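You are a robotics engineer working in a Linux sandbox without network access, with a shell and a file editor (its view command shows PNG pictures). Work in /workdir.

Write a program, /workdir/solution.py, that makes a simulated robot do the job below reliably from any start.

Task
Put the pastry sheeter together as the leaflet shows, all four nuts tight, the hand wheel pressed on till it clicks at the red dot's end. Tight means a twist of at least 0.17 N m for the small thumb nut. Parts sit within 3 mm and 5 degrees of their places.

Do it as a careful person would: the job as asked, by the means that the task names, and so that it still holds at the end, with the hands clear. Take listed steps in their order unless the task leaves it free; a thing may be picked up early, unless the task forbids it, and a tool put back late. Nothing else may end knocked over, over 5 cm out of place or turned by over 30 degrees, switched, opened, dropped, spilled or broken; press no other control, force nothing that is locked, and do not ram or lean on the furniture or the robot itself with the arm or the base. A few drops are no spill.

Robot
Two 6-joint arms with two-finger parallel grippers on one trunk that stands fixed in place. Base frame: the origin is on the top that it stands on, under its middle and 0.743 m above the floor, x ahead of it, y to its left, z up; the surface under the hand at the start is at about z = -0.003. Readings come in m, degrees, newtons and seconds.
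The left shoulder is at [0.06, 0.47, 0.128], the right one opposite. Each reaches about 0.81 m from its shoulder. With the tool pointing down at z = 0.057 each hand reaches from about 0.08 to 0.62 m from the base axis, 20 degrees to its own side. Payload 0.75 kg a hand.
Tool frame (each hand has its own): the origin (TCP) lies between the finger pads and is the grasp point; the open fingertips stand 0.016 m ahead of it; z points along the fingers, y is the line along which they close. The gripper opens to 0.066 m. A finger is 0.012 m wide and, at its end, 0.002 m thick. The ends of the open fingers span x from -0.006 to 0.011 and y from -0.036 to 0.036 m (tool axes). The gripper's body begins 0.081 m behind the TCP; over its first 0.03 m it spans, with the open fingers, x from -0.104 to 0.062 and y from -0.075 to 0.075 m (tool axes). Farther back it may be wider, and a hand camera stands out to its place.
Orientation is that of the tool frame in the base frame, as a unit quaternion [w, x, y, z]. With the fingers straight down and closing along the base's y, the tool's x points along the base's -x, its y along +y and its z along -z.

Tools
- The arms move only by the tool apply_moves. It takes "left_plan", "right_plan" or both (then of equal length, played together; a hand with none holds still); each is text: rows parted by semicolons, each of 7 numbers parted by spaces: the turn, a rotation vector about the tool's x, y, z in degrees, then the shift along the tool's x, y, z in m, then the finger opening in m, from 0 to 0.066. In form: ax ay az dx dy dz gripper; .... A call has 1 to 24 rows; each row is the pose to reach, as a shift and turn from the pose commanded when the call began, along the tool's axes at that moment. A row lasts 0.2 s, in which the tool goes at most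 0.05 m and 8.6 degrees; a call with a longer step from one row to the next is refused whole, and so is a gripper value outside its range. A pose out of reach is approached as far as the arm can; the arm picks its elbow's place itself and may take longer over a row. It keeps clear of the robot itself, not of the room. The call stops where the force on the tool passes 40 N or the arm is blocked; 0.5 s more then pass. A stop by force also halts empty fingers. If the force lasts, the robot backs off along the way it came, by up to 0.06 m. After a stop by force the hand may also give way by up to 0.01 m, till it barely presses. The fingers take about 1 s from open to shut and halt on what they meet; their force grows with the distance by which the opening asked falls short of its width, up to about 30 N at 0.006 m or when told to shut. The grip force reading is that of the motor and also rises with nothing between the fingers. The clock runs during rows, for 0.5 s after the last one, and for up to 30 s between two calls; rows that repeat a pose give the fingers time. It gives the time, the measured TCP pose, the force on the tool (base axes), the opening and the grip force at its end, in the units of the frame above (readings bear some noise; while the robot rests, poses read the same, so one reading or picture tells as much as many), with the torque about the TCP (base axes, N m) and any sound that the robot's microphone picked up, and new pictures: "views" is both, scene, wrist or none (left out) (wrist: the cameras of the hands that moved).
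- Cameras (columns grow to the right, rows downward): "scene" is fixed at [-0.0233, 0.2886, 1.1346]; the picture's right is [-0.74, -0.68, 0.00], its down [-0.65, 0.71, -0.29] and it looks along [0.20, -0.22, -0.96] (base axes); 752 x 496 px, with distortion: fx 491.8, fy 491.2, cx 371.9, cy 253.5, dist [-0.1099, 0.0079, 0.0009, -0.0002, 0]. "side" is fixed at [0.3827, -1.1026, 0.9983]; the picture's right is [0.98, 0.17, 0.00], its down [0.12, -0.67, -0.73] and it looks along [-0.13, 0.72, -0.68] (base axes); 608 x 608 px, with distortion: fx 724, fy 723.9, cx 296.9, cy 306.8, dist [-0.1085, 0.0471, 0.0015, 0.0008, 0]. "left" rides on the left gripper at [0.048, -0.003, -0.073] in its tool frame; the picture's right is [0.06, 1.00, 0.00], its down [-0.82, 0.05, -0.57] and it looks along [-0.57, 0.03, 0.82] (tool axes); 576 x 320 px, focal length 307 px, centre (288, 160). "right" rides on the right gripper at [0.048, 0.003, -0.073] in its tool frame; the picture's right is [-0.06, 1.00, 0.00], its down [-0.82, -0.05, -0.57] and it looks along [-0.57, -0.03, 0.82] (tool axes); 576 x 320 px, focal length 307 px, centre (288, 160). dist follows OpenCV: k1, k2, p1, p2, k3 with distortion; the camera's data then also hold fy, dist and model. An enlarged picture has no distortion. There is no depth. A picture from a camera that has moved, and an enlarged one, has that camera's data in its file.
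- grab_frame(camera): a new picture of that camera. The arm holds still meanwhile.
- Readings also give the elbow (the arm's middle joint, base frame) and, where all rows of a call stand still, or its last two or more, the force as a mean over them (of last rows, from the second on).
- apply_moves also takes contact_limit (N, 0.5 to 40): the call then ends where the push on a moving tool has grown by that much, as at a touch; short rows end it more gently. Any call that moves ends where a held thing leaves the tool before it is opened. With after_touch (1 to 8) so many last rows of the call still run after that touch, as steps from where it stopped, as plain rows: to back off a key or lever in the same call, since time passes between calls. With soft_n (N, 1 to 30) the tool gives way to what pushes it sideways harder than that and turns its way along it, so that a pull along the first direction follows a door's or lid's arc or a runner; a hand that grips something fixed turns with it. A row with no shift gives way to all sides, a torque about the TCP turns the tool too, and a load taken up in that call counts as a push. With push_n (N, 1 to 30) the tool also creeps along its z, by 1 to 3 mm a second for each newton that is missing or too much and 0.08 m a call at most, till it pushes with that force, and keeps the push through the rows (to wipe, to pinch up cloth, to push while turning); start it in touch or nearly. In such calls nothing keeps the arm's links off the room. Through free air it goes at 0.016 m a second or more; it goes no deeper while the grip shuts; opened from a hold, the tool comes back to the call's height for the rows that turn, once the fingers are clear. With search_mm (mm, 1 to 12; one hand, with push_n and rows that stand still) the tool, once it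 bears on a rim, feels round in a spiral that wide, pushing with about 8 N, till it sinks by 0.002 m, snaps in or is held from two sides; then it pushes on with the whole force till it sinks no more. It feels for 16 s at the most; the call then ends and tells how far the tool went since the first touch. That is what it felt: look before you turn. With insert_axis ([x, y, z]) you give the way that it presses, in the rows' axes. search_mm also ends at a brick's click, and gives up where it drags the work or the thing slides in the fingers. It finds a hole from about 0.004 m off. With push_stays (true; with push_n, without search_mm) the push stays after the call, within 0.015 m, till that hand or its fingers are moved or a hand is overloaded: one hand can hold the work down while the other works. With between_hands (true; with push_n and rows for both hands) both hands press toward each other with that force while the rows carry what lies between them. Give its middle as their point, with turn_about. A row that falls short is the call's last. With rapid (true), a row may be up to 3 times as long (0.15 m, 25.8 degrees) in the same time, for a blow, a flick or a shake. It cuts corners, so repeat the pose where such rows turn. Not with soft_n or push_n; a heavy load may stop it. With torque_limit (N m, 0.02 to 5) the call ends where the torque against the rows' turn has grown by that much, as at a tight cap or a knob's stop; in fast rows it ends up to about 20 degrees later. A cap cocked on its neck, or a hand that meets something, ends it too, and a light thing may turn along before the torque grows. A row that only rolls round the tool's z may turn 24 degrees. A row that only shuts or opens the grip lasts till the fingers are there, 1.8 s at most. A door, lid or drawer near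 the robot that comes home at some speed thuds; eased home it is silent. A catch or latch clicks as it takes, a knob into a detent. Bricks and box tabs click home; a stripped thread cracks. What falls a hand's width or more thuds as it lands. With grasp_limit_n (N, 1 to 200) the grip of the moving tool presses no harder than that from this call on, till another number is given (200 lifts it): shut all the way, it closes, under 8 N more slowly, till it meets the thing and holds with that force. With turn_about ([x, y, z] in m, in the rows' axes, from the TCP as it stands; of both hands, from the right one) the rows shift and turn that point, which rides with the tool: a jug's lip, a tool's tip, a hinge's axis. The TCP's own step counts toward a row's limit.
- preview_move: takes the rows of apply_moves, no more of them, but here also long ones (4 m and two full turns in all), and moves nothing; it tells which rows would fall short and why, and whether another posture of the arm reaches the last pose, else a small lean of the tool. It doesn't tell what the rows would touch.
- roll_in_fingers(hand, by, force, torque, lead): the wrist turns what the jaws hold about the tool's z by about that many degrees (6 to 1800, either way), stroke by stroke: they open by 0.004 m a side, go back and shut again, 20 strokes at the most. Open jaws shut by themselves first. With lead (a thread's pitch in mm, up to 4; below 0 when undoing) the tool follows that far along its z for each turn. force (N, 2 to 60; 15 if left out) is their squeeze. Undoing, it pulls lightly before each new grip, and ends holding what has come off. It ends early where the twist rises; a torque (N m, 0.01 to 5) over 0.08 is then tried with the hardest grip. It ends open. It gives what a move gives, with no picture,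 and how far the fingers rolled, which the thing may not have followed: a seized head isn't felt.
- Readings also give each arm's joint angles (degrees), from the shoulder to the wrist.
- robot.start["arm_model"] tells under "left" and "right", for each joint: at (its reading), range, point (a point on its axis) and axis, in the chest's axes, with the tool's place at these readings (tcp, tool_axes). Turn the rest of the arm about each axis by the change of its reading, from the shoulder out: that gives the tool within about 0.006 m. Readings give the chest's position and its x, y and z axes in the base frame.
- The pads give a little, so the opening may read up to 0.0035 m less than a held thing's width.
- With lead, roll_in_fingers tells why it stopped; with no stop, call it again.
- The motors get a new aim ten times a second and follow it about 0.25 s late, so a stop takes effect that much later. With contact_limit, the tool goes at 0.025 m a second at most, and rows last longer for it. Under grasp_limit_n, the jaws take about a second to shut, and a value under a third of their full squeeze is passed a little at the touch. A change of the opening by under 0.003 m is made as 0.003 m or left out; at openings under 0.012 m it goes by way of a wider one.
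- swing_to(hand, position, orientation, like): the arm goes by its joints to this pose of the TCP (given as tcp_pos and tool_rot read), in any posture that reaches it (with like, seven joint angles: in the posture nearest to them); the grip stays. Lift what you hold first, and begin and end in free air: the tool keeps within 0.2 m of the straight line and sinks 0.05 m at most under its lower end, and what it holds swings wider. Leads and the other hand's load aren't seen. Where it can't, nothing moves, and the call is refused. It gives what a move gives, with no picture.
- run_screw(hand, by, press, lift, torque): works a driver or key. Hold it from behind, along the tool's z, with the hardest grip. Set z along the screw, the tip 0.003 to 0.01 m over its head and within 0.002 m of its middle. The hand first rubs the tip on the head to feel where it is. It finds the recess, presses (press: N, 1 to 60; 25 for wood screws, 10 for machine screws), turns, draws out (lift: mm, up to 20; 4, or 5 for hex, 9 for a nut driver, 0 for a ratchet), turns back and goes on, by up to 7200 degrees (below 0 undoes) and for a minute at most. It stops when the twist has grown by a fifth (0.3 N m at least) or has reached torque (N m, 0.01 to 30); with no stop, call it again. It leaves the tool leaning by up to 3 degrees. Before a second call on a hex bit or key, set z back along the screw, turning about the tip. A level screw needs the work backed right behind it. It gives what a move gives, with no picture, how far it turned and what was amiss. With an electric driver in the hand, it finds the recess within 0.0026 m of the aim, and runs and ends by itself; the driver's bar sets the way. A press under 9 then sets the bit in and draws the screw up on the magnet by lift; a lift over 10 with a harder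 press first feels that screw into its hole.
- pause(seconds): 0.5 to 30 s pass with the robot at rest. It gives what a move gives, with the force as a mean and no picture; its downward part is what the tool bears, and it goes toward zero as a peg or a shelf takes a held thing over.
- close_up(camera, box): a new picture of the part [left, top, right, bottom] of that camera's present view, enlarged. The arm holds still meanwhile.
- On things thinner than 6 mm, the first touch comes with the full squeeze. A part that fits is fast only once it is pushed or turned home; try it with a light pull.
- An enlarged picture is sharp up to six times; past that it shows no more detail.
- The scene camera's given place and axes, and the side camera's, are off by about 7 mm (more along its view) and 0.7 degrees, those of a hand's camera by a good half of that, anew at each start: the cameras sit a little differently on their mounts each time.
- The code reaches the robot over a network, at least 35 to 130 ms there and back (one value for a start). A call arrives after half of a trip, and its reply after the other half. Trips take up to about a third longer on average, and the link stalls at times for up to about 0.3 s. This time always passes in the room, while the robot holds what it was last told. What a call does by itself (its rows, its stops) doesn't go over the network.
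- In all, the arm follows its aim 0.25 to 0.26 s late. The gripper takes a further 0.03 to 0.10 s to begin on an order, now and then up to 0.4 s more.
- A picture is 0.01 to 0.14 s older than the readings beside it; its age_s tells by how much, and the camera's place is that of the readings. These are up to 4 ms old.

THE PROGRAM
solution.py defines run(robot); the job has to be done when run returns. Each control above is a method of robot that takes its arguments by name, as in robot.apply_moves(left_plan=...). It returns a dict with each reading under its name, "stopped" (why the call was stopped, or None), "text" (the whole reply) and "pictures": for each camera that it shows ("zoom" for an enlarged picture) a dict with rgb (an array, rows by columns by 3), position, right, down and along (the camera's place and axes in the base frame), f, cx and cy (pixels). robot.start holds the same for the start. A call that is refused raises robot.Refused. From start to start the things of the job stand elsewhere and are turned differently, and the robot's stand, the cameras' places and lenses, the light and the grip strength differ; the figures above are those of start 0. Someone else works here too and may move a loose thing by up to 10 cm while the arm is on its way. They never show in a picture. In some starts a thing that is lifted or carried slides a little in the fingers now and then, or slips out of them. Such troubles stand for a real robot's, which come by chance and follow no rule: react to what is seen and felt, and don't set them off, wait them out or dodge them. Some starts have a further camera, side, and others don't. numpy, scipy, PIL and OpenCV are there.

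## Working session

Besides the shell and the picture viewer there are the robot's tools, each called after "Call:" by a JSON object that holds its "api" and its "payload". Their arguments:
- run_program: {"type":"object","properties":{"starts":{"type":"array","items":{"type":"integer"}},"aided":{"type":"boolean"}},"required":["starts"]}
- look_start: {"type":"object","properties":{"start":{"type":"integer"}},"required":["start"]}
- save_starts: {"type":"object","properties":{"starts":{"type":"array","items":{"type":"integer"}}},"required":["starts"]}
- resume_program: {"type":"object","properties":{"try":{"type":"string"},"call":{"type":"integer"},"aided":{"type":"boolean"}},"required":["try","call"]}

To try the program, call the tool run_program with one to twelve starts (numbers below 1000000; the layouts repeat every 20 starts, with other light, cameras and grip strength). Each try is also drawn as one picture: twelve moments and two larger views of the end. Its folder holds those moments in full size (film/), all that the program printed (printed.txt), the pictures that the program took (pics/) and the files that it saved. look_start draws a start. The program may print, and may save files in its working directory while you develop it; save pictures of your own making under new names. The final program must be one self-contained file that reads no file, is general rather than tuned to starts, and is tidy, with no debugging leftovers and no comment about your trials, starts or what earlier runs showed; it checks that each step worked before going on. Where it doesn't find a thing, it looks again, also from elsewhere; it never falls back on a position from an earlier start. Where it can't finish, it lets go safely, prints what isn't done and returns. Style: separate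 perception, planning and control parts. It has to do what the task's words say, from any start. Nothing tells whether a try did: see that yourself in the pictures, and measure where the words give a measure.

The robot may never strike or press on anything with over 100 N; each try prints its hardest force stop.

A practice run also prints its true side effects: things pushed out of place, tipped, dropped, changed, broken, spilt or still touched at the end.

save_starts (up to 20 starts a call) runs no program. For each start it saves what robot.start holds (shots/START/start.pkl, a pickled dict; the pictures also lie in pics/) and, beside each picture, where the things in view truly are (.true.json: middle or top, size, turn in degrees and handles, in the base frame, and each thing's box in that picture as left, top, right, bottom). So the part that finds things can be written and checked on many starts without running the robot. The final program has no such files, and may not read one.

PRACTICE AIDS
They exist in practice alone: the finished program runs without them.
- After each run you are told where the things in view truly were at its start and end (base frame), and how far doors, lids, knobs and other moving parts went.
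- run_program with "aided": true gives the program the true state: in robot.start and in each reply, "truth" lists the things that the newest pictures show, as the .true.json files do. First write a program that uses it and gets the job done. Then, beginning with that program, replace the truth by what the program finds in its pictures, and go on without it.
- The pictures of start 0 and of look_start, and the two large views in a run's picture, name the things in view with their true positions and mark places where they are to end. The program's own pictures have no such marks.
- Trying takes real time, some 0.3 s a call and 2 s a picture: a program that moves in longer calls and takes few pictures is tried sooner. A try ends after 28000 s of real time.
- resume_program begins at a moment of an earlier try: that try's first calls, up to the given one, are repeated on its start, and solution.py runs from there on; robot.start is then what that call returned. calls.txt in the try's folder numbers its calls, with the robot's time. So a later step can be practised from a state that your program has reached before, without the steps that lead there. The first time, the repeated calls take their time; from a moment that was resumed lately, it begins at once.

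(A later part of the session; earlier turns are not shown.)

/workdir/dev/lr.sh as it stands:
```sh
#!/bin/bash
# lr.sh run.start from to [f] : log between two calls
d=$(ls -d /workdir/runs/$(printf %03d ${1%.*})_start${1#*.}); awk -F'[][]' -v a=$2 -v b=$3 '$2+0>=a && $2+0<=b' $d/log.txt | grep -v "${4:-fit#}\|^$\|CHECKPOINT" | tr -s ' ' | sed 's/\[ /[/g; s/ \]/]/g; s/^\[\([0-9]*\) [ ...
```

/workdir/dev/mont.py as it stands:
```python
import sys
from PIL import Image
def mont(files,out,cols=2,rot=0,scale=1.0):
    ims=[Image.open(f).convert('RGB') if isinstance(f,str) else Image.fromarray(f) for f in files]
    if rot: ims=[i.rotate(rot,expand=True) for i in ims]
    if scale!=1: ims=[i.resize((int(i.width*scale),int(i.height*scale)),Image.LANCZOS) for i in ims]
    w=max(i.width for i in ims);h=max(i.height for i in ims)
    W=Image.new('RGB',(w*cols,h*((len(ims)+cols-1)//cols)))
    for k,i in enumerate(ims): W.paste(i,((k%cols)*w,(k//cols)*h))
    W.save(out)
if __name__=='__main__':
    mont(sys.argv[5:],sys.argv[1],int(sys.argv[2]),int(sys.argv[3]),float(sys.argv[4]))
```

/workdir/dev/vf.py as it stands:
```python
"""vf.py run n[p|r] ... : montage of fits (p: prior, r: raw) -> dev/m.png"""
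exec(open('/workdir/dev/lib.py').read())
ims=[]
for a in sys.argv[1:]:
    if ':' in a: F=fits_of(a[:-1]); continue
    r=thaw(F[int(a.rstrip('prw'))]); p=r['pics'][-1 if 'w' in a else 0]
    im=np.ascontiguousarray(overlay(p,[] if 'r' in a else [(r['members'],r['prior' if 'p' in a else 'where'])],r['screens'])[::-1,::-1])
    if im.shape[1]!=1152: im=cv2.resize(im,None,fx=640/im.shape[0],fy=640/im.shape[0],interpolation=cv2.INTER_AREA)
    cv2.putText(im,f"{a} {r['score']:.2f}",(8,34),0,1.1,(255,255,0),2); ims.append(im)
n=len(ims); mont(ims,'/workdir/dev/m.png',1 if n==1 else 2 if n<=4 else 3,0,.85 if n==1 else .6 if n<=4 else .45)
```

Call:
{"api": "run_program", "payload": {"starts": [46,47,48,49,50,51,52,53,54,55,60], "aided": true}}

```text
start 46: the program ran to its end; ended at 3582 s after 1914 calls; force stops 0; side effects: none; picture: runs/054_start46/film.png
truly, at the start (base frame, m): sheeter frame middle [0.335, 0.066, 0.062], turned -13.0 degrees; flour pan middle [0.457, 0.235, 0.006], turned -89.0 degrees; brass bearing middle [0.155, -0.316, 0.008], turned 6.0 degrees; brass bearing middle [0.384, -0.455, 0.008], turned 41.0 degrees; blue gap block middle [0.416, -0.156, 0.018], turned -5.0 degrees; blue gap block middle [0.309, -0.121, 0.018], turned 87.0 degrees; black bearing middle [0.246, -0.061, 0.011], turned 146.0 degrees; black bearing middle [0.312, -0.205, 0.011], turned -70.0 degrees; steel drive roller middle [0.247, 0.351, 0.023], turned 161.0 degrees; white upper roller middle [0.312, 0.338, 0.023], turned 161.0 degrees; clamp bar middle [0.065, -0.146, 0.004], turned -35.0 degrees; feed board middle [0.58, 0.238, 0.024], turned -49.0 degrees; clamp bar middle [0.154, -0.187, 0.004], turned -136.0 degrees; feed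 board middle [0.541, 0.408, 0.024], turned -31.0 degrees; finger guard middle [0.173, 0.052, 0.022], turned -98.0 degrees; small thumb nut middle [0.261, -0.208, 0.007], turned -63.0 degrees
truly, at the end (base frame, m): sheeter frame middle [0.315, 0.052, 0.062], turned 4.0 degrees; flour pan middle [0.315, 0.052, 0.019], turned 3.0 degrees; brass bearing middle [0.233, 0.046, 0.037], turned 4.0 degrees; blue gap block middle [0.397, 0.057, 0.065], turned -176.0 degrees; blue gap block middle [0.233, 0.046, 0.065], turned 4.0 degrees; black bearing middle [0.397, 0.057, 0.095], turned -176.0 degrees; black bearing middle [0.233, 0.046, 0.095], turned 4.0 degrees; steel drive roller middle [0.323, 0.052, 0.045], turned -86.0 degrees; white upper roller middle [0.315, 0.051, 0.083], turned -86.0 degrees; clamp bar middle [0.397, 0.057, 0.112], turned 3.0 degrees; feed board middle [0.319, 0.005, 0.037], turned 4.0 degrees; clamp bar middle [0.233, 0.046, 0.112], turned -176.0 degrees; feed board middle [0.312, 0.099, 0.037], turned -176.0 degrees; finger guard middle [0.317, 0.022, 0.09], turned 4.0 degrees; small thumb nut middle [0.399, 0.033, 0.125], turned -25.0 degrees; small thumb nut middle [0.235, 0.021, 0.125], turned 77.0 degrees
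The sheeter is put together.

start 47: the program ran to its end; ended at 2933 s after 1543 calls; force stops 0; side effects: none; picture: runs/054_start47/film.png
truly, at the start (base frame, m): sheeter frame middle [0.292, 0.017, 0.055], turned -92.0 degrees; flour pan middle [0.436, 0.248, -0.003], turned 137.0 degrees; brass bearing middle [0.387, -0.443, 0.0], turned -4.0 degrees; brass bearing middle [0.1, -0.09, 0.0], turned -18.0 degrees; blue gap block middle [0.154, -0.068, 0.01], turned 111.0 degrees; blue gap block middle [0.424, 0.026, 0.01], turned -167.0 degrees; black bearing middle [0.177, -0.182, 0.003], turned 102.0 degrees; black bearing middle [0.388, -0.363, 0.003], turned 96.0 degrees; steel drive roller middle [0.178, 0.264, 0.015], turned 24.0 degrees; white upper roller middle [0.236, 0.3, 0.015], turned 24.0 degrees; clamp bar middle [0.275, -0.447, -0.004], turned -15.0 degrees; feed board middle [0.604, 0.215, 0.016], turned -39.0 degrees; clamp bar middle [0.319, -0.155, -0.004], turned -68.0 degrees; feed board middle [0.457, 0.521, 0.016], turned 34.0 degrees; finger guard middle [0.145, 0.049, 0.014], turned -119.0 degrees; small thumb nut middle [0.409, -0.302, -0.001], turned 89.0 degrees
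truly, at the end (base frame, m): sheeter frame middle [0.292, 0.017, 0.055], turned -92.0 degrees; flour pan middle [0.291, 0.017, 0.011], turned 89.0 degrees; blue gap block middle [0.294, 0.102, 0.058], turned 88.0 degrees; blue gap block middle [0.289, -0.068, 0.058], turned -91.0 degrees; black bearing middle [0.294, 0.102, 0.089], turned 88.0 degrees; black bearing middle [0.289, -0.068, 0.089], turned 88.0 degrees; steel drive roller middle [0.291, 0.008, 0.038], turned -1.0 degrees; white upper roller middle [0.292, 0.017, 0.077], turned 178.0 degrees; clamp bar middle [0.289, -0.068, 0.107], turned -92.0 degrees; feed board middle [0.243, 0.019, 0.03], turned -92.0 degrees; clamp bar middle [0.294, 0.102, 0.107], turned 88.0 degrees; feed board middle [0.341, 0.016, 0.03], turned -92.0 degrees; finger guard middle [0.261, 0.018, 0.084], turned -92.0 degrees; small thumb nut middle [0.263, -0.067, 0.12], turned -3.0 degrees; small thumb nut middle [0.268, 0.102, 0.12], turned 47.0 degrees; small thumb nut middle [0.315, -0.069, 0.12], turned 96.0 degrees
The sheeter is put together.

start 48: the program ran to its end; ended at 928 s after 479 calls; force stops 0; side effects: none; picture: runs/054_start48/film.png
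truly, at the start (base frame, m): sheeter frame middle [0.371, -0.029, 0.063], turned -13.0 degrees; flour pan middle [0.373, 0.246, 0.003], turned -61.0 degrees; brass bearing middle [0.19, -0.52, 0.006], turned -58.0 degrees; brass bearing middle [0.394, -0.279, 0.006], turned -30.0 degrees; blue gap block middle [0.139, -0.157, 0.016], turned 169.0 degrees; blue gap block middle [0.024, -0.086, 0.016], turned 11.0 degrees; black bearing middle [0.249, -0.163, 0.009], turned -142.0 degrees; black bearing middle [0.426, -0.21, 0.009], turned -9.0 degrees; steel drive roller middle [0.155, 0.233, 0.021], turned 169.0 degrees; white upper roller middle [0.226, 0.23, 0.021], turned 169.0 degrees; clamp bar middle [0.288, -0.315, 0.001], turned -72.0 degrees; feed board middle [0.563, 0.269, 0.022], turned 36.0 degrees; clamp bar middle [0.484, -0.467, 0.001], turned 116.0 degrees; feed board middle [0.402, 0.427, 0.022], turned -56.0 degrees; finger guard middle [0.185, -0.035, 0.021], turned -93.0 degrees; small thumb nut middle [0.378, -0.212, 0.005], turned -100.0 degrees
truly, at the end (base frame, m): sheeter frame middle [0.371, -0.029, 0.063], turned -13.0 degrees; flour pan middle [0.371, -0.029, 0.017], turned -13.0 degrees; brass bearing middle [0.185, -0.527, 0.006], turned -56.0 degrees; brass bearing middle [0.456, -0.049, 0.036], turned -13.0 degrees; blue gap block middle [0.139, -0.157, 0.016], turned 169.0 degrees; blue gap block middle [0.024, -0.086, 0.016], turned 11.0 degrees; black bearing middle [0.249, -0.163, 0.009], turned -142.0 degrees; black bearing middle [0.426, -0.21, 0.009], turned -9.0 degrees; steel drive roller middle [0.155, 0.233, 0.021], turned 169.0 degrees; white upper roller middle [0.226, 0.23, 0.021], turned 169.0 degrees;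 clamp bar middle [0.288, -0.315, 0.001], turned -72.0 degrees; feed board middle [0.563, 0.269, 0.022], turned 36.0 degrees; clamp bar middle [0.484, -0.467, 0.001], turned 116.0 degrees; feed board middle [0.402, 0.427, 0.022], turned -56.0 degrees; finger guard middle [0.185, -0.035, 0.021], turned -93.0 degrees; small thumb nut middle [0.378, -0.212, 0.005], turned -100.0 degrees
Stopped early: no brass bearing could be brought to its place.
Not done: 1 x brass bearing not fitted; 1 x steel roller not fitted; 2 x blue block not fitted; 1 x white roller not fitted; 2 x black bearing not fitted; 2 x board not fitted; 1 x guard not fitted; 2 x bar not fitted; 4 x nut not fitted; 1 x wheel not fitted.

start 49: the program ran to its end; ended at 4444 s after 2182 calls; force stops 3, the hardest at 58 N; side effects: none; picture: runs/054_start49/film.png
truly, at the start (base frame, m): sheeter frame middle [0.359, -0.01, 0.061], turned 7.0 degrees; flour pan middle [0.389, 0.402, -0.002], turned -65.0 degrees; brass bearing middle [0.266, -0.273, 0.001], turned -178.0 degrees; brass bearing middle [0.066, -0.159, 0.001], turned -79.0 degrees; blue gap block middle [0.334, -0.477, 0.012], turned 175.0 degrees; blue gap block middle [0.279, -0.359, 0.012], turned -23.0 degrees; black bearing middle [0.143, -0.095, 0.005], turned 149.0 degrees; black bearing middle [0.268, -0.159, 0.005], turned 150.0 degrees; steel drive roller middle [0.196, 0.267, 0.017], turned -142.0 degrees; white upper roller middle [0.247, 0.321, 0.017], turned -142.0 degrees; clamp bar middle [0.155, -0.223, -0.003], turned 52.0 degrees; feed board middle [0.484, 0.229, 0.018], turned -169.0 degrees; clamp bar middle [0.358, -0.181, -0.003], turned -59.0 degrees; feed board middle [0.534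, 0.421, 0.018], turned 171.0 degrees; finger guard middle [0.183, 0.05, 0.017], turned -71.0 degrees; small thumb nut middle [0.439, -0.237, 0.0], turned -60.0 degrees
truly, at the end (base frame, m): sheeter frame middle [0.359, -0.01, 0.061], turned 7.0 degrees; flour pan middle [0.359, -0.01, 0.014], turned 8.0 degrees; brass bearing middle [0.45, 0.001, 0.034], turned 7.0 degrees; brass bearing middle [0.268, -0.022, 0.034], turned 7.0 degrees; blue gap block middle [0.268, -0.023, 0.064], turned -173.0 degrees; blue gap block middle [0.451, 0.001, 0.064], turned -173.0 degrees; black bearing middle [0.451, 0.001, 0.099], turned -174.0 degrees; black bearing middle [0.269, -0.023, 0.099], turned 7.0 degrees; steel drive roller middle [0.371, -0.009, 0.043], turned 97.0 degrees; white upper roller middle [0.359, -0.011, 0.085], turned 97.0 degrees; clamp bar middle [0.451, 0.002, 0.118], turned 8.0 degrees; feed board middle [0.353, 0.041, 0.034], turned 7.0 degrees; clamp bar middle [0.269, -0.022, 0.118], turned -173.0 degrees; feed board middle [0.366, -0.063, 0.034], turned -173.0 degrees; finger guard middle [0.365, -0.043, 0.093], turned -173.0 degrees; small thumb nut middle [0.272, -0.05, 0.132], turned -130.0 degrees
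Stopped early: no wheel could be brought to its place.
Not done: 1 x wheel not fitted.

start 50: the program ran to its end; ended at 3982 s after 1984 calls; force stops 0; side effects: none; picture: runs/054_start50/film.png
truly, at the start (base frame, m): sheeter frame middle [0.331, -0.027, 0.069], turned -93.0 degrees; flour pan middle [0.538, 0.158, 0.006], turned -155.0 degrees; brass bearing middle [0.358, -0.428, 0.009], turned 16.0 degrees; brass bearing middle [0.463, 0.06, 0.009], turned -108.0 degrees; blue gap block middle [0.265, -0.259, 0.02], turned 168.0 degrees; blue gap block middle [0.445, -0.318, 0.02], turned -76.0 degrees; black bearing middle [0.135, -0.167, 0.012], turned -60.0 degrees; black bearing middle [0.502, -0.43, 0.012], turned -74.0 degrees; steel drive roller middle [0.195, 0.235, 0.025], turned 3.0 degrees; white upper roller middle [0.271, 0.25, 0.025], turned -177.0 degrees; clamp bar middle [-0.007, -0.238, 0.005], turned -82.0 degrees; feed board middle [0.641, 0.327, 0.026], turned 79.0 degrees; clamp bar middle [0.085, -0.287, 0.005], turned -159.0 degrees; feed board middle [0.516, 0.393, 0.026], turned 115.0 degrees; finger guard middle [0.148, -0.011, 0.025], turned -74.0 degrees; small thumb nut middle [0.171, -0.35, 0.008], turned 163.0 degrees
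truly, at the end (base frame, m): sheeter frame middle [0.331, -0.027, 0.069], turned -93.0 degrees; flour pan middle [0.331, -0.028, 0.022], turned 88.0 degrees; brass bearing middle [0.327, -0.119, 0.042], turned -93.0 degrees; blue gap block middle [0.336, 0.065, 0.072], turned 87.0 degrees; blue gap block middle [0.327, -0.119, 0.072], turned 87.0 degrees; black bearing middle [0.336, 0.065, 0.106], turned -93.0 degrees; black bearing middle [0.326, -0.119, 0.106], turned 87.0 degrees; steel drive roller middle [0.331, -0.036, 0.051], turned 177.0 degrees; white upper roller middle [0.332, -0.026, 0.093], turned -3.0 degrees; clamp bar middle [0.335, 0.065, 0.126], turned 87.0 degrees; feed board middle [0.278, -0.025, 0.042], turned -93.0 degrees; clamp bar middle [0.327, -0.118, 0.126], turned -93.0 degrees; feed board middle [0.384, -0.029, 0.042], turned -93.0 degrees; finger guard middle [0.298, -0.026, 0.101], turned -93.0 degrees; small thumb nut middle [0.307, 0.066, 0.14], turned -136.0 degrees; small thumb nut middle [0.363, 0.063, 0.14], turned -152.0 degrees
The sheeter is put together.

start 51: the simulator could not run this start; take another

start 52: the program did not end by itself; ended at 212 s after 133 calls; force stops 0; side effects: none; picture: runs/054_start52/film.png
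truly, at the start (base frame, m): sheeter frame middle [0.372, 0.033, 0.057], turned -90.0 degrees; flour pan middle [0.341, 0.281, 0.003], turned -104.0 degrees; brass bearing middle [0.397, -0.394, 0.005], turned -106.0 degrees; brass bearing middle [0.169, -0.122, 0.005], turned 27.0 degrees; blue gap block middle [0.224, -0.185, 0.015], turned 83.0 degrees; blue gap block middle [0.33, -0.563, 0.015], turned 149.0 degrees; black bearing middle [0.249, -0.1, 0.008], turned 148.0 degrees; black bearing middle [0.344, -0.413, 0.008], turned 1.0 degrees; steel drive roller middle [0.134, 0.247, 0.019], turned 174.0 degrees; white upper roller middle [0.196, 0.251, 0.019], turned -6.0 degrees; clamp bar middle [0.305, -0.203, 0.002], turned -17.0 degrees; feed board middle [0.568, 0.15, 0.02], turned 60.0 degrees; clamp bar middle [0.074, -0.295, 0.002], turned -67.0 degrees; feed board middle [0.653, 0.276, 0.02], turned 166.0 degrees; finger guard middle [0.212, 0.029, 0.019], turned -115.0 degrees; small thumb nut middle [0.367, -0.197, 0.005], turned 132.0 degrees
truly, at the end (base frame, m): sheeter frame middle [0.372, 0.033, 0.057], turned -90.0 degrees; flour pan middle [0.341, 0.281, 0.003], turned -104.0 degrees; brass bearing middle [0.397, -0.394, 0.005], turned -106.0 degrees; brass bearing middle [0.169, -0.122, 0.005], turned 27.0 degrees; blue gap block middle [0.224, -0.185, 0.015], turned 83.0 degrees; blue gap block middle [0.33, -0.563, 0.015], turned 149.0 degrees; black bearing middle [0.249, -0.1, 0.008], turned 148.0 degrees; black bearing middle [0.344, -0.413, 0.008], turned 1.0 degrees; steel drive roller middle [0.134, 0.247, 0.019], turned 174.0 degrees; white upper roller middle [0.196, 0.251, 0.019], turned -6.0 degrees; clamp bar middle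 [0.305, -0.203, 0.002], turned -17.0 degrees; feed board middle [0.568, 0.15, 0.02], turned 60.0 degrees; clamp bar middle [0.074, -0.295, 0.002], turned -67.0 degrees; feed board middle [0.653, 0.276, 0.02], turned 166.0 degrees; finger guard middle [0.212, 0.029, 0.019], turned -115.0 degrees; small thumb nut middle [0.367, -0.197, 0.005], turned 132.0 degrees

start 53: the program ran to its end; ended at 3760 s after 2317 calls; force stops 0; side effects: sh wheel is still touched; picture: runs/054_start53/film.png
truly, at the start (base frame, m): sheeter frame middle [0.338, -0.029, 0.069], turned 9.0 degrees; flour pan middle [0.44, 0.35, 0.007], turned -138.0 degrees; brass bearing middle [0.116, 0.098, 0.01], turned -113.0 degrees; brass bearing middle [0.157, -0.251, 0.01], turned -158.0 degrees; blue gap block middle [0.053, -0.313, 0.021], turned -108.0 degrees; blue gap block middle [0.212, -0.199, 0.021], turned 89.0 degrees; black bearing middle [0.433, -0.469, 0.013], turned -124.0 degrees; black bearing middle [0.163, -0.315, 0.013], turned -111.0 degrees; steel drive roller middle [0.153, 0.262, 0.026], turned 164.0 degrees; white upper roller middle [0.226, 0.252, 0.026], turned 164.0 degrees; clamp bar middle [0.084, -0.055, 0.005], turned -179.0 degrees; feed board middle [0.471, 0.167, 0.027], turned 148.0 degrees; clamp bar middle [0.393, -0.239, 0.005], turned -150.0 degrees; feed board middle [0.615, 0.232, 0.027], turned -76.0 degrees; finger guard middle [0.169, -0.008, 0.025], turned -104.0 degrees; small thumb nut middle [0.219, -0.31, 0.009], turned -137.0 degrees
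truly, at the end (base frame, m): sheeter frame middle [0.328, -0.024, 0.069], turned 14.0 degrees; flour pan middle [0.329, -0.024, 0.022], turned -167.0 degrees; brass bearing middle [0.417, -0.001, 0.042], turned 14.0 degrees; brass bearing middle [0.239, -0.046, 0.042], turned 14.0 degrees; blue gap block middle [0.239, -0.046, 0.072], turned -166.0 degrees; blue gap block middle [0.416, -0.002, 0.072], turned -166.0 degrees; black bearing middle [0.417, -0.002, 0.106], turned 14.0 degrees; black bearing middle [0.239, -0.046, 0.106], turned -166.0 degrees; steel drive roller middle [0.318, -0.027, 0.093], turned 104.0 degrees; white upper roller middle [0.326, -0.024, 0.051], turned -76.0 degrees; clamp bar middle [0.24, -0.046, 0.126], turned -166.0 degrees; feed board middle [0.316, 0.026, 0.042], turned 14.0 degrees; clamp bar middle [0.417, -0.002, 0.126], turned -166.0 degrees; feed board middle [0.34, -0.074, 0.042], turned -166.0 degrees; finger guard middle [0.336, -0.056, 0.1], turned -166.0 degrees; small thumb nut middle [0.233, -0.019, 0.14], turned 51.0 degrees

start 54: the simulator could not run this start; take another

start 55: the program ran to its end; ended at 2916 s after 1524 calls; force stops 0; side effects: none; picture: runs/054_start55/film.png
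truly, at the start (base frame, m): sheeter frame middle [0.318, -0.037, 0.06], turned 87.0 degrees; flour pan middle [0.536, 0.316, 0.001], turned -22.0 degrees; brass bearing middle [0.36, -0.21, 0.003], turned 7.0 degrees; brass bearing middle [0.223, -0.178, 0.003], turned -10.0 degrees; blue gap block middle [0.103, -0.208, 0.014], turned 100.0 degrees; blue gap block middle [0.158, -0.234, 0.014], turned 56.0 degrees; black bearing middle [0.275, -0.33, 0.007], turned 98.0 degrees; black bearing middle [0.376, -0.348, 0.007], turned -161.0 degrees; steel drive roller middle [0.332, 0.276, 0.018], turned 165.0 degrees; white upper roller middle [0.401, 0.268, 0.019], turned 165.0 degrees; clamp bar middle [0.082, -0.341, -0.001], turned -67.0 degrees; feed board middle [0.533, 0.18, 0.02], turned -133.0 degrees; clamp bar middle [0.466, -0.422, -0.001], turned -176.0 degrees; feed board middle [0.447, 0.43, 0.02], turned 175.0 degrees; finger guard middle [0.183, 0.045, 0.018], turned -76.0 degrees; small thumb nut middle [0.2, -0.281, 0.002], turned 171.0 degrees
truly, at the end (base frame, m): sheeter frame middle [0.318, -0.037, 0.06], turned 87.0 degrees; flour pan middle [0.317, -0.038, 0.015], turned -93.0 degrees; brass bearing middle [0.323, 0.049, 0.034], turned 86.0 degrees; brass bearing middle [0.313, -0.124, 0.034], turned 87.0 degrees; blue gap block middle [0.323, 0.049, 0.063], turned 86.0 degrees; blue gap block middle [0.313, -0.124, 0.063], turned -93.0 degrees; black bearing middle [0.323, 0.049, 0.095], turned 87.0 degrees; black bearing middle [0.312, -0.124, 0.095], turned -93.0 degrees; steel drive roller middle [0.319, -0.028, 0.042], turned 176.0 degrees; white upper roller middle [0.318, -0.037, 0.082], turned -3.0 degrees; clamp bar middle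 [0.313, -0.123, 0.113], turned 86.0 degrees; feed board middle [0.268, -0.033, 0.034], turned -93.0 degrees; clamp bar middle [0.322, 0.05, 0.113], turned 87.0 degrees; feed board middle [0.367, -0.041, 0.034], turned 87.0 degrees; finger guard middle [0.349, -0.039, 0.089], turned -93.0 degrees; small thumb nut middle [0.296, 0.051, 0.126], turned -92.0 degrees
The sheeter is put together.

start 60: the program ran to its end; ended at 3076 s after 1559 calls; force stops 0; side effects: none; picture: runs/054_start60/film.png
truly, at the start (base frame, m): sheeter frame middle [0.304, 0.019, 0.057], turned 77.0 degrees; flour pan middle [0.368, 0.251, 0.003], turned 101.0 degrees; brass bearing middle [0.403, -0.157, 0.005], turned -148.0 degrees; brass bearing middle [0.226, -0.429, 0.005], turned -28.0 degrees; blue gap block middle [0.141, -0.154, 0.015], turned 168.0 degrees; blue gap block middle [0.263, -0.53, 0.015], turned 116.0 degrees; black bearing middle [0.543, -0.331, 0.008], turned 10.0 degrees; black bearing middle [0.407, -0.314, 0.008], turned 71.0 degrees; steel drive roller middle [0.111, 0.271, 0.019], turned -34.0 degrees; white upper roller middle [0.171, 0.242, 0.019], turned 146.0 degrees; clamp bar middle [0.307, -0.167, 0.002], turned -83.0 degrees; feed board middle [0.48, 0.247, 0.02], turned 91.0 degrees; clamp bar middle [0.461, -0.159, 0.002], turned -179.0 degrees; feed board middle [0.362, 0.475, 0.02], turned -165.0 degrees; finger guard middle [0.141, -0.023, 0.019], turned -101.0 degrees; small thumb nut middle [0.335, -0.232, 0.004], turned -125.0 degrees
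truly, at the end (base frame, m): sheeter frame middle [0.305, 0.018, 0.057], turned 77.0 degrees; flour pan middle [0.305, 0.02, 0.016], turned 76.0 degrees; brass bearing middle [0.324, 0.096, 0.033], turned 76.0 degrees; brass bearing middle [0.286, -0.059, 0.033], turned 77.0 degrees; blue gap block middle [0.286, -0.059, 0.06], turned -103.0 degrees; blue gap block middle [0.324, 0.096, 0.06], turned -104.0 degrees; black bearing middle [0.286, -0.059, 0.089], turned 77.0 degrees; black bearing middle [0.324, 0.096, 0.089], turned -104.0 degrees; steel drive roller middle [0.307, 0.026, 0.041], turned 166.0 degrees; white upper roller middle [0.305, 0.019, 0.078], turned -14.0 degrees; clamp bar middle [0.323, 0.096, 0.106], turned -103.0 degrees; feed board middle [0.35, 0.008, 0.033], turned -103.0 degrees; clamp bar middle [0.286, -0.058, 0.106], turned 76.0 degrees; feed board middle [0.26, 0.029, 0.033], turned -103.0 degrees; finger guard middle [0.333, 0.013, 0.084], turned -103.0 degrees; small thumb nut middle [0.263, -0.053, 0.119], turned 72.0 degrees
The sheeter is put together.
```

```bash
cd /workdir; python3 dev/sm.py 54
```

```text
start46 T braL:10 T braL:11 T bluL:10 T bluL:9 blaL:8 <693 board has slipped out of fingers> H T <1010 guard does not go into its place> H H <1060 frame is not where it was> T T H
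start47 braR:8 braL:8 bluR23:10 <452 blue block is not where it was> bluL:8 T blaL:9 T <930 nut is not where it was> T T wheR:8
start48 T T braR:8 <314 brass bearing has slipped out of fingers> <474 no brass bearing could be brought to its place>
start49 <164 pan has slipped out of fingers> T <193 pan has s> panL:9 T braL30:8 braR:10 T bluL30:9 bluR:12 whiL:8 blaL30:10 T boaR:8 <1195 hand does not get to nut> T <1531 nut has slipped out of fingers> H T H <1739 fingers did not close on wheel as they should> H <1762 arm was stopped on its way> <1764 arm was > <1766 arm was > <1768 wheel has slipped out of fingers> <2176 no wheel could be brought to its place>
start50 braL:8 <389 brass bearing is not where it was> braR:9 T bluL:10 bluR:9 T T T <865 board has slipped out of fingers> H guaR:8 T T <1280 nut has slipped out of fingers> T <1306 nut has > T H T <1685 nut has > H T
start51 
start52 
start53 braL30:9 braR:9 <303 steel roller lies other way round> <308 steel rol> steL:4!e0t315@345 T bluL30:12 T bluR:8 whiL:6!e0t42@554 T H guaR23:8 H <1587 wheel does not go into its place> <1671 wheel do> <1754 wheel do> <1831 wheel do> <1908 wheel do> <1985 wheel do> <2065 wheel do> <2145 wheel do> <2228 wheel do> <2317 wheel do> RuntimeError: too many setbacks
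start54 
start55 T braL:8 braR:9 T bluL:9 bluR:8 T T guaR:9 T barR38:4 T H
start60 panL:9 braR:10 T braL:9 bluR:8 T bluL:8 T T T T H
```

```bash
cd /workdir && ls runs/054_start5[124]; tail -3 runs/054_start5[124]/printed.txt; tail -n 3 runs/054_start5[124]/log.txt | cut -c1-150; free -g; nproc; cat /sys/fs/cgroup/memory.max /sys/fs/cgroup/memory.events /sys/fs/cgroup/memory.peak 2>/dev/null; df -h /workdir | tail -1; du -sh runs; dev/lr.sh 54.53 50 100 xxx | head -20; dev/lr.sh 54.53 296 330 xxx | cut -c1-100 | head -40
```

```text
runs/054_start51:
fits.pkl
log.txt
moves.pkl
pics
printed.txt
solution.py

runs/054_start52:
calls.txt
film
film.png
fits.pkl
log.txt
moves.pkl
pics
printed.txt
solution.py

runs/054_start54:
fits.pkl
log.txt
moves.pkl
pics
printed.txt
solution.py
==> runs/054_start51/log.txt <==
[136 232s]    fit#101 black bearing s=0.55/0.52 n=339 st=0.7 [-0.17  0.21  0.01  0.08 -0.44  0.81]
[136 232s]    fit#102 black bearing s=0.68/0.72 n=270 st=0.8 [-0.19 -0.23 -0.1  -1.71 -0.17 -0.87]
[136 232s]  IDENT black bearing [ 322. -324.] face 0 [ 321. -325.] T[-1.2  1.7  0.5  0.4]

==> runs/054_start52/log.txt <==
[130 206s]    fit#88 brass bearing s=0.56/0.49 n=262 st=0.2 [ 0.12  0.12 -0.07  0.06 -0.02  0.06]
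[130 206s]    fit#89 brass bearing s=0.66/0.74 n=336 st=0.4 [ 0.03 -0.13 -0.31  1.11  1.51 -0.08]
[130 206s]  IDENT brass bearing [ 168. -122.] face 0 [ 169. -120.] T[ 3.3 -0.1 -0.4  0.1]

==> runs/054_start54/log.txt <==
[140 237s]    fit#102 brass bearing s=0.51/0.40 n=258 st=1.9 [-0.45  0.24 -0.12  1.26  0.3   2.62]
[140 237s]    fit#103 brass bearing s=0.60/0.65 n=328 st=2.0 [-0.46 -0.3  -1.29 -2.28 -2.25 -2.62]
[140 237s]  IDENT brass bearing [161.   4.] face 0 [160.   1.] T[-2.2  2.7 -0.7 -0.5]
               total        used        free      shared  buff/cache   available
Mem:               3           0           3           0           0           3
Swap:              0           0           0
2
/dev/vda        252G   11G   71G  13% /
9.0G	runs
52 fit#16 frame s=.48/.48 n=815 st=1.4 [.03 -.01 .29 .36 -2.59 -.3]
54 fit#17 frame s=.54/.55 n=844 st=.9 [-.07 -.27 -.03 2 .52 1.73]
56 fit#18 frame s=.47/.46 n=858 st=.9 [.3 .13 -.04 -.46 1.13 1.69]
57 fit#19 frame s=.53/.52 n=894 st=.7 [-.25 -.02 -0 .2 -1.91 1.06]
57 fit#20 frame s=.55/.53 n=736 st=.5 [.01 .08 -.06 -.94 .6 -.48]
57 fit#21 frame s=.58/.62 n=852 st=.8 [.14 -.29 .07 1.46 1.17 1.22]
57 fit#22 frame s=.54/.49 n=828 st=.6 [.16 .06 -.12 .02 1.26 -.44]
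57 fit#23 frame s=.50/.53 n=816 st=.9 [-.01 .25 .01 -2.82 .32 -.95]
57 fit#24 frame s=.53/.52 n=778 st=.7 [.14 -.03 -.16 .73 1.75 -.38]
57 fit#25 frame s=.58/.51 n=833 st=.8 [-.11 -.12 .09 1.27 -1.47 1.52]
57 fit#26 frame s=.48/.53 n=757 st=.7 [.15 -.15 .11 1.47 1.43 .62]
57 fit#27 frame s=.54/.56 n=747 st=.4 [.03 .12 .04 -.88 -.16 -.56]
57 fit#28 frame s=.50/.49 n=663 st=.8 [-.06 .21 .17 -.85 -1.08 -.44]
57 fit#29 frame s=.50/.52 n=878 st=1.0 [.12 -.02 -.02 -1.65 .22 -.88]
57 fit#30 frame s=.48/.48 n=813 st=1.2 [.03 .06 .25 -.28 -1.95 -.23]
57 fit#31 frame s=.54/.55 n=844 st=.8 [-.07 -.25 0 1.56 .36 1.38]
57 fit#32 frame s=.47/.45 n=860 st=.8 [.27 .12 -.03 -.37 .92 1.45]
67 fit#33 frame s=.43/.44 n=1061 st=1.9 [.9 .06 -.2 1.95 12.47 -6.34]
77 fit#34 frame s=.31/.18 n=1417 st=1.4 [-.21 .51 .12 -9.45 1.68 -4.65]
90 fit#35 white roller s=.48/.53 n=613 st=2.2 [1.22 -.87 .08 1.11 -2.23 -.04]
298 fit#294 brass bearing s=.55/.53 n=147 st=.8 [-.22 .25 -.36 .46 .46 -.3]
298 fit#295 brass bearing s=.36/.30 n=162 st=2.6 [5.4 -1.43 4.07 -1.42 .12 1.81]
298 fit#296 brass bearing s=.55/.54 n=148 st=4.7 [-.55 .15 -.49 -0 -1.23 -7.94]
298 fit#297 brass bearing s=.42/.35 n=172 st=5.4 [7.68 -1.3 3.23 -4.33 -9.36 .29]
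298 fit#298 brass bearing s=.42/.37 n=176 st=7.7 [8.06 -1.73 2.8 -5.53 -13.69 -1.07]
298 SEATED brass bearing [-.2 .2 -.3 .3 0 .1] s=.42 ok=1 T[.3 .3 .1 0]
299 PLAN pick up: steel roller left lean 7 drop 0 span 0 at [.22 .25 .03] .1s
303 fit#299 steel roller s=.60/.58 n=104 st=.8 [0 .08 -.09 1.93 .02 .69]
303 SETBACK the steel roller lies the other way round
304 PLAN pick up: steel roller left lean 8 drop 0 span 0 at [.22 .25 .03] .1s
308 fit#300 steel roller s=.70/.77 n=99 st=.5 [-0 .17 -.05 -.82 .72 .32]
308 SETBACK the steel roller lies the other way round
309 PLAN pick up: steel roller left lean 15 drop 0 span 0 at [.22 .25 .03] .2s
312 fit#301 steel roller s=.74/.74 n=98 st=.4 [-0 .18 -.04 .6 -.48 -.08]
314 fit#302 steel roller s=.79/.76 n=96 st=.4 [-0 .1 .1 .8 -.52 .48]
316 fit#303 steel roller s=.78/.72 n=89 st=.3 [-0 .15 .04 .71 -.14 .2]
318 fit#304 steel roller s=.73/.69 n=86 st=.3 [-0 .02 .16 .34 -.23 .26]
321 fit#305 steel roller s=.71/.68 n=87 st=.4 [-0 .12 -.11 -.56 -.15 -.03]
321 PICKED steel roller w=38.2/38.9 off [-0 .1 .1 -.4 .1 .6]
321 PLAN seat: steel roller left lean 15 drop 0 span 0 at [0 0 .05] .0s
324 fit#306 steel roller s=.62/.63 n=87 st=.2 [-0 .24 -.05 .37 .03 -.11]
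327 fit#307 frame s=.50/.53 n=1985 st=.8 [.31 .15 .09 .07 .93 2.1]
327 WATCH from [18 -286 236]
328 fit#308 frame s=.53/.51 n=134 st=1.0 [-.14 -.26 -.16 -.69 -.15 1.46]
329 fit#309 steel roller s=.62/.60 n=226 st=1.5 [-.06 -.95 -.25 -.76 -.16 1.3]
329 fit#310 steel roller s=.61/.64 n=87 st=.4 [-0 0 .06 -.06 -.03 -.25]
329 fit#311 steel roller s=.63/.65 n=87 st=.0 [0 -.07 -.06 -0 -0 .03]
329 fit#312 steel roller s=.62/.60 n=226 st=1.4 [-.06 -.88 -.24 -.75 -.13 1.27]
329 fit#313 steel roller s=.62/.60 n=226 st=.7 [-.01 -.95 -.36 -.78 -.11 1.29]tail: option used in invalid context -- 3
```

```bash
cd /workdir && dev/lr.sh 54.53 88 96 xxx | cut -c1-100; python3 dev/vf.py 54.53: 35 299; cat src/e_find.py
```

```text
90 fit#35 white roller s=.48/.53 n=613 st=2.2 [1.22 -.87 .08 1.11 -2.23 -.04]
90 fit#36 white roller s=.60/.54 n=219 st=.9 [0 -.55 -.19 -.28 -.07 .4]
90 fit#37 steel roller s=.62/.68 n=215 st=1.4 [0 -.47 -.12 -1.02 1.86 .8]
90 IDENT white roller [154 272] face 0 [154 272] T[65.2 -31.7 -.1 -.3]
93 fit#38 board s=.78/.84 n=258 st=1.3 [-.78 -.13 .01 -.06 .63 .88]
93 fit#39 board s=.28/.18 n=418 st=1.7 [.94 -.76 -.38 2.43 1.23 .37]
93 fit#40 board s=.24/.17 n=260 st=.6 [.3 .14 -.41 -.05 1.06 -.37]
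93 fit#41 board s=.25/.17 n=424 st=4.5 [-.05 .12 .18 11.86 21.53 -2.73]
93 fit#42 board s=.78/.85 n=258 st=1.3 [-.78 -.13 -.15 .35 -1.5 .89]
93 IDENT board [612 229] face 0 [614 230] T[-1.9 -1 .1 -.3]
96 fit#43 board s=.66/.67 n=216 st=1.0 [-.58 .04 .01 .26 .34 .92]
96 fit#44 board s=.24/.20 n=288 st=2.5 [.49 -.59 .35 -1.72 -3.15 12.45]
96 fit#45 board s=.27/.16 n=231 st=2.8 [-.3 -1.53 -.86 -.68 6.86 -.35]
96 fit#46 board s=.28/.19 n=382 st=.7 [.03 -.45 -.01 -.12 .08 .27]
96 fit#47 board s=.66/.67 n=216 st=1.1 [-.57 .03 -.11 -1.35 -1.33 .93]
96 IDENT board [468 165] face 0 [470 166] T[-2.3 -1.1 .1 .2]
def plan_view(pictures, xs, ys, level, grain=0.8 * MM):
    """Joins a picture and enlargements of it into one that looks straight down on
    this part of the table, with the given size of a pixel."""
    eye = pictures[0].camera[:3, 3]
    size = int((ys[1] - ys[0]) / grain), int((xs[1] - xs[0]) / grain)
    view = dict(position=eye, right=-EY, down=-EX, along=-EZ, f=(eye[2] - level) / grain,
                cx=(ys[1] - eye[1]) / grain, cy=(xs[1] - eye[0]) / grain)
    to_rays = np.array([[0, -1, view["cy"] - 0.5], [-1, 0, view["cx"] - 0.5], [0, 0, -view["f"]]])
    joined = seen = None
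    for picture in pictures:
        lens = np.c_[picture.f * np.eye(3, 2), np.r_[picture.centre - 0.5, 1]]
        warp = lens @ picture.camera[:3, :3].T @ to_rays
        layer = cv2.warpPerspective(picture.rgb, warp, size, borderMode=cv2.BORDER_REPLICATE,
                                    flags=cv2.INTER_CUBIC | cv2.WARP_INVERSE_MAP).astype(np.float32)
        inside = cv2.warpPerspective(np.ones(picture.rgb.shape[:2], np.uint8), warp, size,
                                     flags=cv2.INTER_NEAREST | cv2.WARP_INVERSE_MAP) > 0
        if joined is None:
            joined, seen = layer, inside
        elif (inside & seen).any():
            inside &= seen
            old, new = (cv2.blur((image + 8) * inside[..., None], (121, 121))[inside]
                        for image in (joined, layer))
            joined[inside] = layer[inside] * old / new
    joined[~seen] = cv2.blur(joined, (61, 61))[~seen]
    result = Picture(dict(view, rgb=np.clip(joined, 0, 255)))
    result.seen = seen
    return result


# Colours against the table's, as logarithms of brightness, red to green and green
# to blue: the usual value, then how far it may stray.
HUE_AXES = np.array([[1 / 3, 1, 0], [1 / 3, -1, 1], [1 / 3, 0, -1]], np.float32)
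COLOURS = {
    "black": ((-1.1, -0.01, -0.06), (0.35, 0.08, 0.09)),
    "steel": ((-0.05, -0.03, -0.085), (0.35, 0.06, 0.07)),
    "white": ((0.08, 0, -0.05), (0.18, 0.06, 0.07)),
    "wood": ((-0.25, 0.1, 0.13), (0.25, 0.07, 0.1)),
    "brass": ((-0.3, 0.13, 0.42), (0.3, 0.11, 0.17)),
    "green": ((-0.25, -0.28, -0.01), (0.3, 0.11, 0.09)),
    "blue": ((-0.77, -0.3, -0.5), (0.35, 0.22, 0.2)),
    "red": ((-0.7, 0.75, 0.03), (0.35, 0.3, 0.2)),
    "brown": ((-1.0, 0.13, 0.02), (0.35, 0.1, 0.1)),
}


def hues(picture):
    """Each pixel's colour against that of the table, which fills most of a picture."""
    logs = np.log(picture.rgb + np.float32(10)) @ HUE_AXES
    some = logs[::4, ::4][picture.seen[::4, ::4]]
    return logs - np.median(some[some[:, 0] >= np.quantile(some[:, 0], 0.4)], 0)


def likeness(values, colour):
    usual, stray = COLOURS[colour]
    return np.exp(-0.5 * (((values - usual) / stray) ** 2).sum(-1))


def silhouette(picture, shape, where, colour=None):
    mask = np.zeros(picture.rgb.shape[:2], np.uint8)
    for corners, own in zip(shape.corners, shape.colours):
        corners = moved(where, corners)
        if colour in (None, own) and moved(inverse(picture.camera), corners)[:, 2].min() > 0.01:
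            cv2.fillConvexPoly(mask, cv2.convexHull(picture.pixels(corners).astype(np.int32)), 1)
    return mask


def colour_agreement(picture, shades, shape, where, screens=()):
    """From 0 to 1: has the picture the shape's main colour where the shape stands?"""
    mask = cv2.erode(silhouette(picture, shape, where, shape.colours[0]), None) > 0
    for screen, T, _ in screens:
        mask &= silhouette(picture, screen, T) == 0
    if mask.sum() < 20:
        return 0.0
    return float(likeness(np.median(shades[mask], 0), shape.colours[0]) ** 0.12)


LARGE = 0.12    # the frame and the leaflet have a greater radius than this, the parts a smaller one


class Search:
    """Looks for things in a plan view; what has been found is ruled out for the next."""

    def __init__(self, view, level):
        self.view, self.level, self.shades = view, level, hues(view)
        self.grain = (view.camera[2, 3] - level) / view.f
        self.taken = ~view.seen

    def rule_out(self, shape, where):
        self.taken |= silhouette(self.view, shape, where) > 0

    def share_hidden(self, point):
        """How much of the table round a point could not be searched."""
        offsets = np.array(list(itertools.product(*[np.linspace(-0.1, 0.1, 9)] * 2, [0])))
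        pixels = self.view.pixels(point + offsets)
        columns, rows = pixels[self.view.holds(pixels)].astype(int).T
        return 1 - np.count_nonzero(~self.taken[rows, columns]) / len(pixels)

    def share_in_view(self, shape, where):
        return self.view.holds(self.view.pixels(moved(where, shape.edges[::5, :3]))).mean()

    def presence(self, colour, cell, reach):
        """For each cell of pixels, whether there is something of this colour within so many cells."""
        shades = cv2.blur(self.shades, (3, 3))[cell // 2::cell, cell // 2::cell]
        like = likeness(shades, colour) * ~self.taken[cell // 2::cell, cell // 2::cell]
        like = cv2.dilate(like, np.ones((2 * reach + 1,) * 2, np.uint8))
        return (like > 0.08) * like ** 0.12

    def laid_at(self, shape, lie, pixel):
        middle = moved(lie, shape.middle)
        return shift(self.view.on_level(pixel, self.level + middle[2]) - middle) @ lie

    def grounded(self, where, lie):
        """A fitted pose, slid along its sight line till it lies level on the table."""
        place = self.view.on_level(self.view.pixels(where[:3, 3]), self.level + lie[2, 3])
        return levelled(pose(where[:3, :3], place), shift(self.level * EZ) @ lie)

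    def rough_poses(self, members, lies, count):
        """Slides the drawing of each way to lie over the view, piece by piece, as the
        perspective changes from one piece to the next."""
        view, shape = self.view, members[0][0]
        cell = int(np.clip(round(shape.radius / self.grain / 15), 2, 10))
        height = np.ptp(moved(lies[0], np.vstack(shape.corners))[:, 2])
        steps = int(np.clip(2 * view.f * self.grain / height, 12, 50))
        field = np.pad(view.edge_field(cell), ((0, 0), (steps, steps), (steps, steps)))
        presence = np.pad(self.presence(shape.colours[0], cell, 12 if shape.radius > LARGE else 2), steps)
        scores, ways = np.zeros(presence.shape), np.zeros(presence.shape, int)
        unsearched = presence > 0
        while unsearched.any():
            density = cv2.blur(unsearched.astype(np.float32), (2 * steps + 1,) * 2)
            density += 0.01 * cv2.blur(density, (steps | 1,) * 2)
            column, row = cv2.minMaxLoc(density[steps:-steps, steps:-steps])[3]
            piece = np.s_[row:row + 2 * steps + 1, column:column + 2 * steps + 1]
            for way, lie in enumerate(lies):
                where = self.laid_at(shape, lie, cell * (np.array([column, row]) + 0.5))
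                points, tangents, rim = visible_edges(view, members, where)
                pixels, normals = drawn(view, where, points, tangents)
                keep = thinned(pixels, normals, 2 * cell)
                worth = worth_of(normals[keep], rim[keep])
                local = slide(field, cell, steps, pixels[keep], normals[keep], worth)
                local *= presence[piece] * self.share_in_view(shape, where)
                ways[piece][local > scores[piece]] = way
                scores[piece] = np.maximum(scores[piece], local)
            unsearched[piece] = False
        for _ in range(count):
            _, score, _, peak = cv2.minMaxLoc(scores)
            if score > 0:
                cv2.circle(scores, peak, 4, 0, -1)
                yield self.laid_at(shape, lies[ways[peak[::-1]]], cell * (np.array(peak) - steps + 0.5))

    def find(self, members, lies, count=1):
        """The fits of a model that lies on the table in one of the given ways, best first."""
        shape, fits = members[0][0], []
        reaches, covers = ((12, 6, 3, 2), members[1:]) if shape.radius > LARGE else ((6, 4, 3, 2), [])
        for where in self.rough_poses(members, lies, 5 + 5 * count):
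            doubt = carried(pose(where[:3, :3].T), spread((1, 1, 5), 4)) + depth_doubt(self.view, where)
            fit = fit_edges([self.view], members, where, doubt, reaches=reaches)
            covered = silhouette(self.view, shape, fit.where) > 0
            if covered.any() and self.taken[covered].mean() < 0.5:
                fit.score *= colour_agreement(self.view, self.shades, shape, fit.where,
                                              [(cover, fit.where @ T, 0.0) for cover, T in covers])
                fit.score *= self.share_in_view(shape, fit.where)
                fits.append(fit)
        kept = []
        for fit in sorted(fits, key=lambda fit: -fit.score):
            pixel = self.view.pixels(moved(fit.where, shape.middle))
            if all(np.linalg.norm(pixel - other) * self.grain > 0.6 * shape.radius for _, other in kept):
                kept.append((fit, pixel))
        return [fit for fit, _ in kept]

    def find_with_size(self, kind, lies):
        """Finds a thing of unknown size; gives the score, the size and the pose.

        A model that fits above or below the table is too small or too large by as much."""
        fits = [(fit, size) for size in (0.94, 1.0, 1.06)
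                for fit in self.find([(shape_of(kind, size), SAME)], lies, 0)]
        if not fits:
            return 0.0, None, None
        fit, size = max(fits, key=lambda entry: entry[0].score)
        eye = self.view.camera[:3, 3]
        growth = (eye[2] - self.level) / (eye[2] - fit.where[2, 3])
        place = eye + growth * (fit.where[:3, 3] - eye)
        return fit.score, round(size * growth, 3), shift(place) @ turn(EZ, heading(fit.where[:3, 0]))
```

View /workdir/dev/m.png

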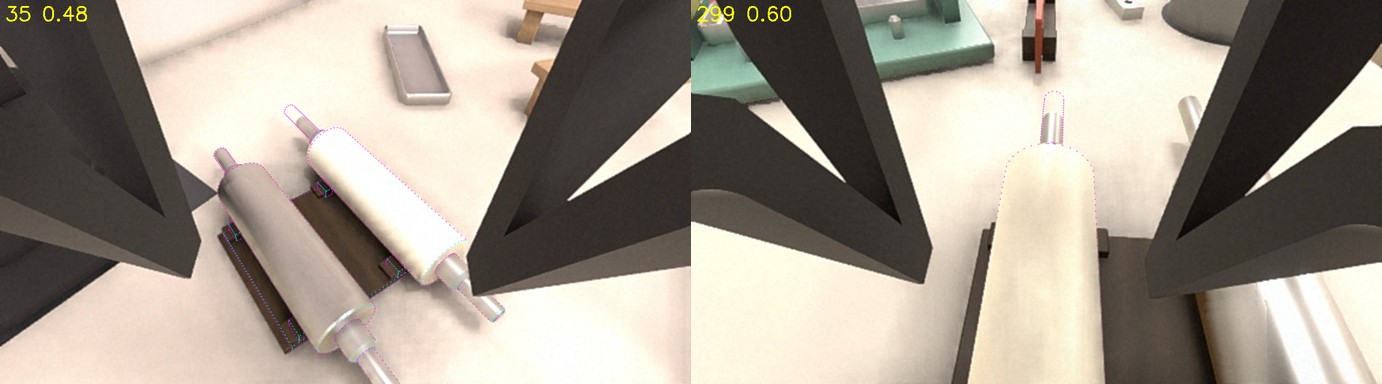

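```bash
cd /workdir && sed -n 30,80p dev/lib.py | grep -n "def " ; cat dev/vf.py; grep -n '"long end"\|"short end"' src/c_parts.py
```

```text
1:def true_frame(th):
7:def refine_shape(make,params,views,free=None,iters=4,reach=4,cov=None,verbose=True,damp=0.5):
30:def survey_of(run):
34:def true_poses(th):
43:def stream(path):
49:def rundir(r):
51:def thaw(r):
"""vf.py run n[p|r] ... : montage of fits (p: prior, r: raw) -> dev/m.png"""
exec(open('/workdir/dev/lib.py').read())
ims=[]
for a in sys.argv[1:]:
    if ':' in a: F=fits_of(a[:-1]); continue
    r=thaw(F[int(a.rstrip('prw'))]); p=r['pics'][-1 if 'w' in a else 0]
    im=np.ascontiguousarray(overlay(p,[] if 'r' in a else [(r['members'],r['prior' if 'p' in a else 'where'])],r['screens'])[::-1,::-1])
    if im.shape[1]!=1152: im=cv2.resize(im,None,fx=640/im.shape[0],fy=640/im.shape[0],interpolation=cv2.INTER_AREA)
    cv2.putText(im,f"{a} {r['score']:.2f}",(8,34),0,1.1,(255,255,0),2); ims.append(im)
n=len(ims); mont(ims,'/workdir/dev/m.png',1 if n==1 else 2 if n<=4 else 3,0,.85 if n==1 else .6 if n<=4 else .45)
115:    "long end": lambda: ([cylinder((101, 0, 0), (118, 0, 0), 5, "steel", taper=1.2)], []),
116:    "short end": lambda: ([cylinder((96.5, 0, 0), (98, 0, 0), 5, "steel", taper=1.2)], []),
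```

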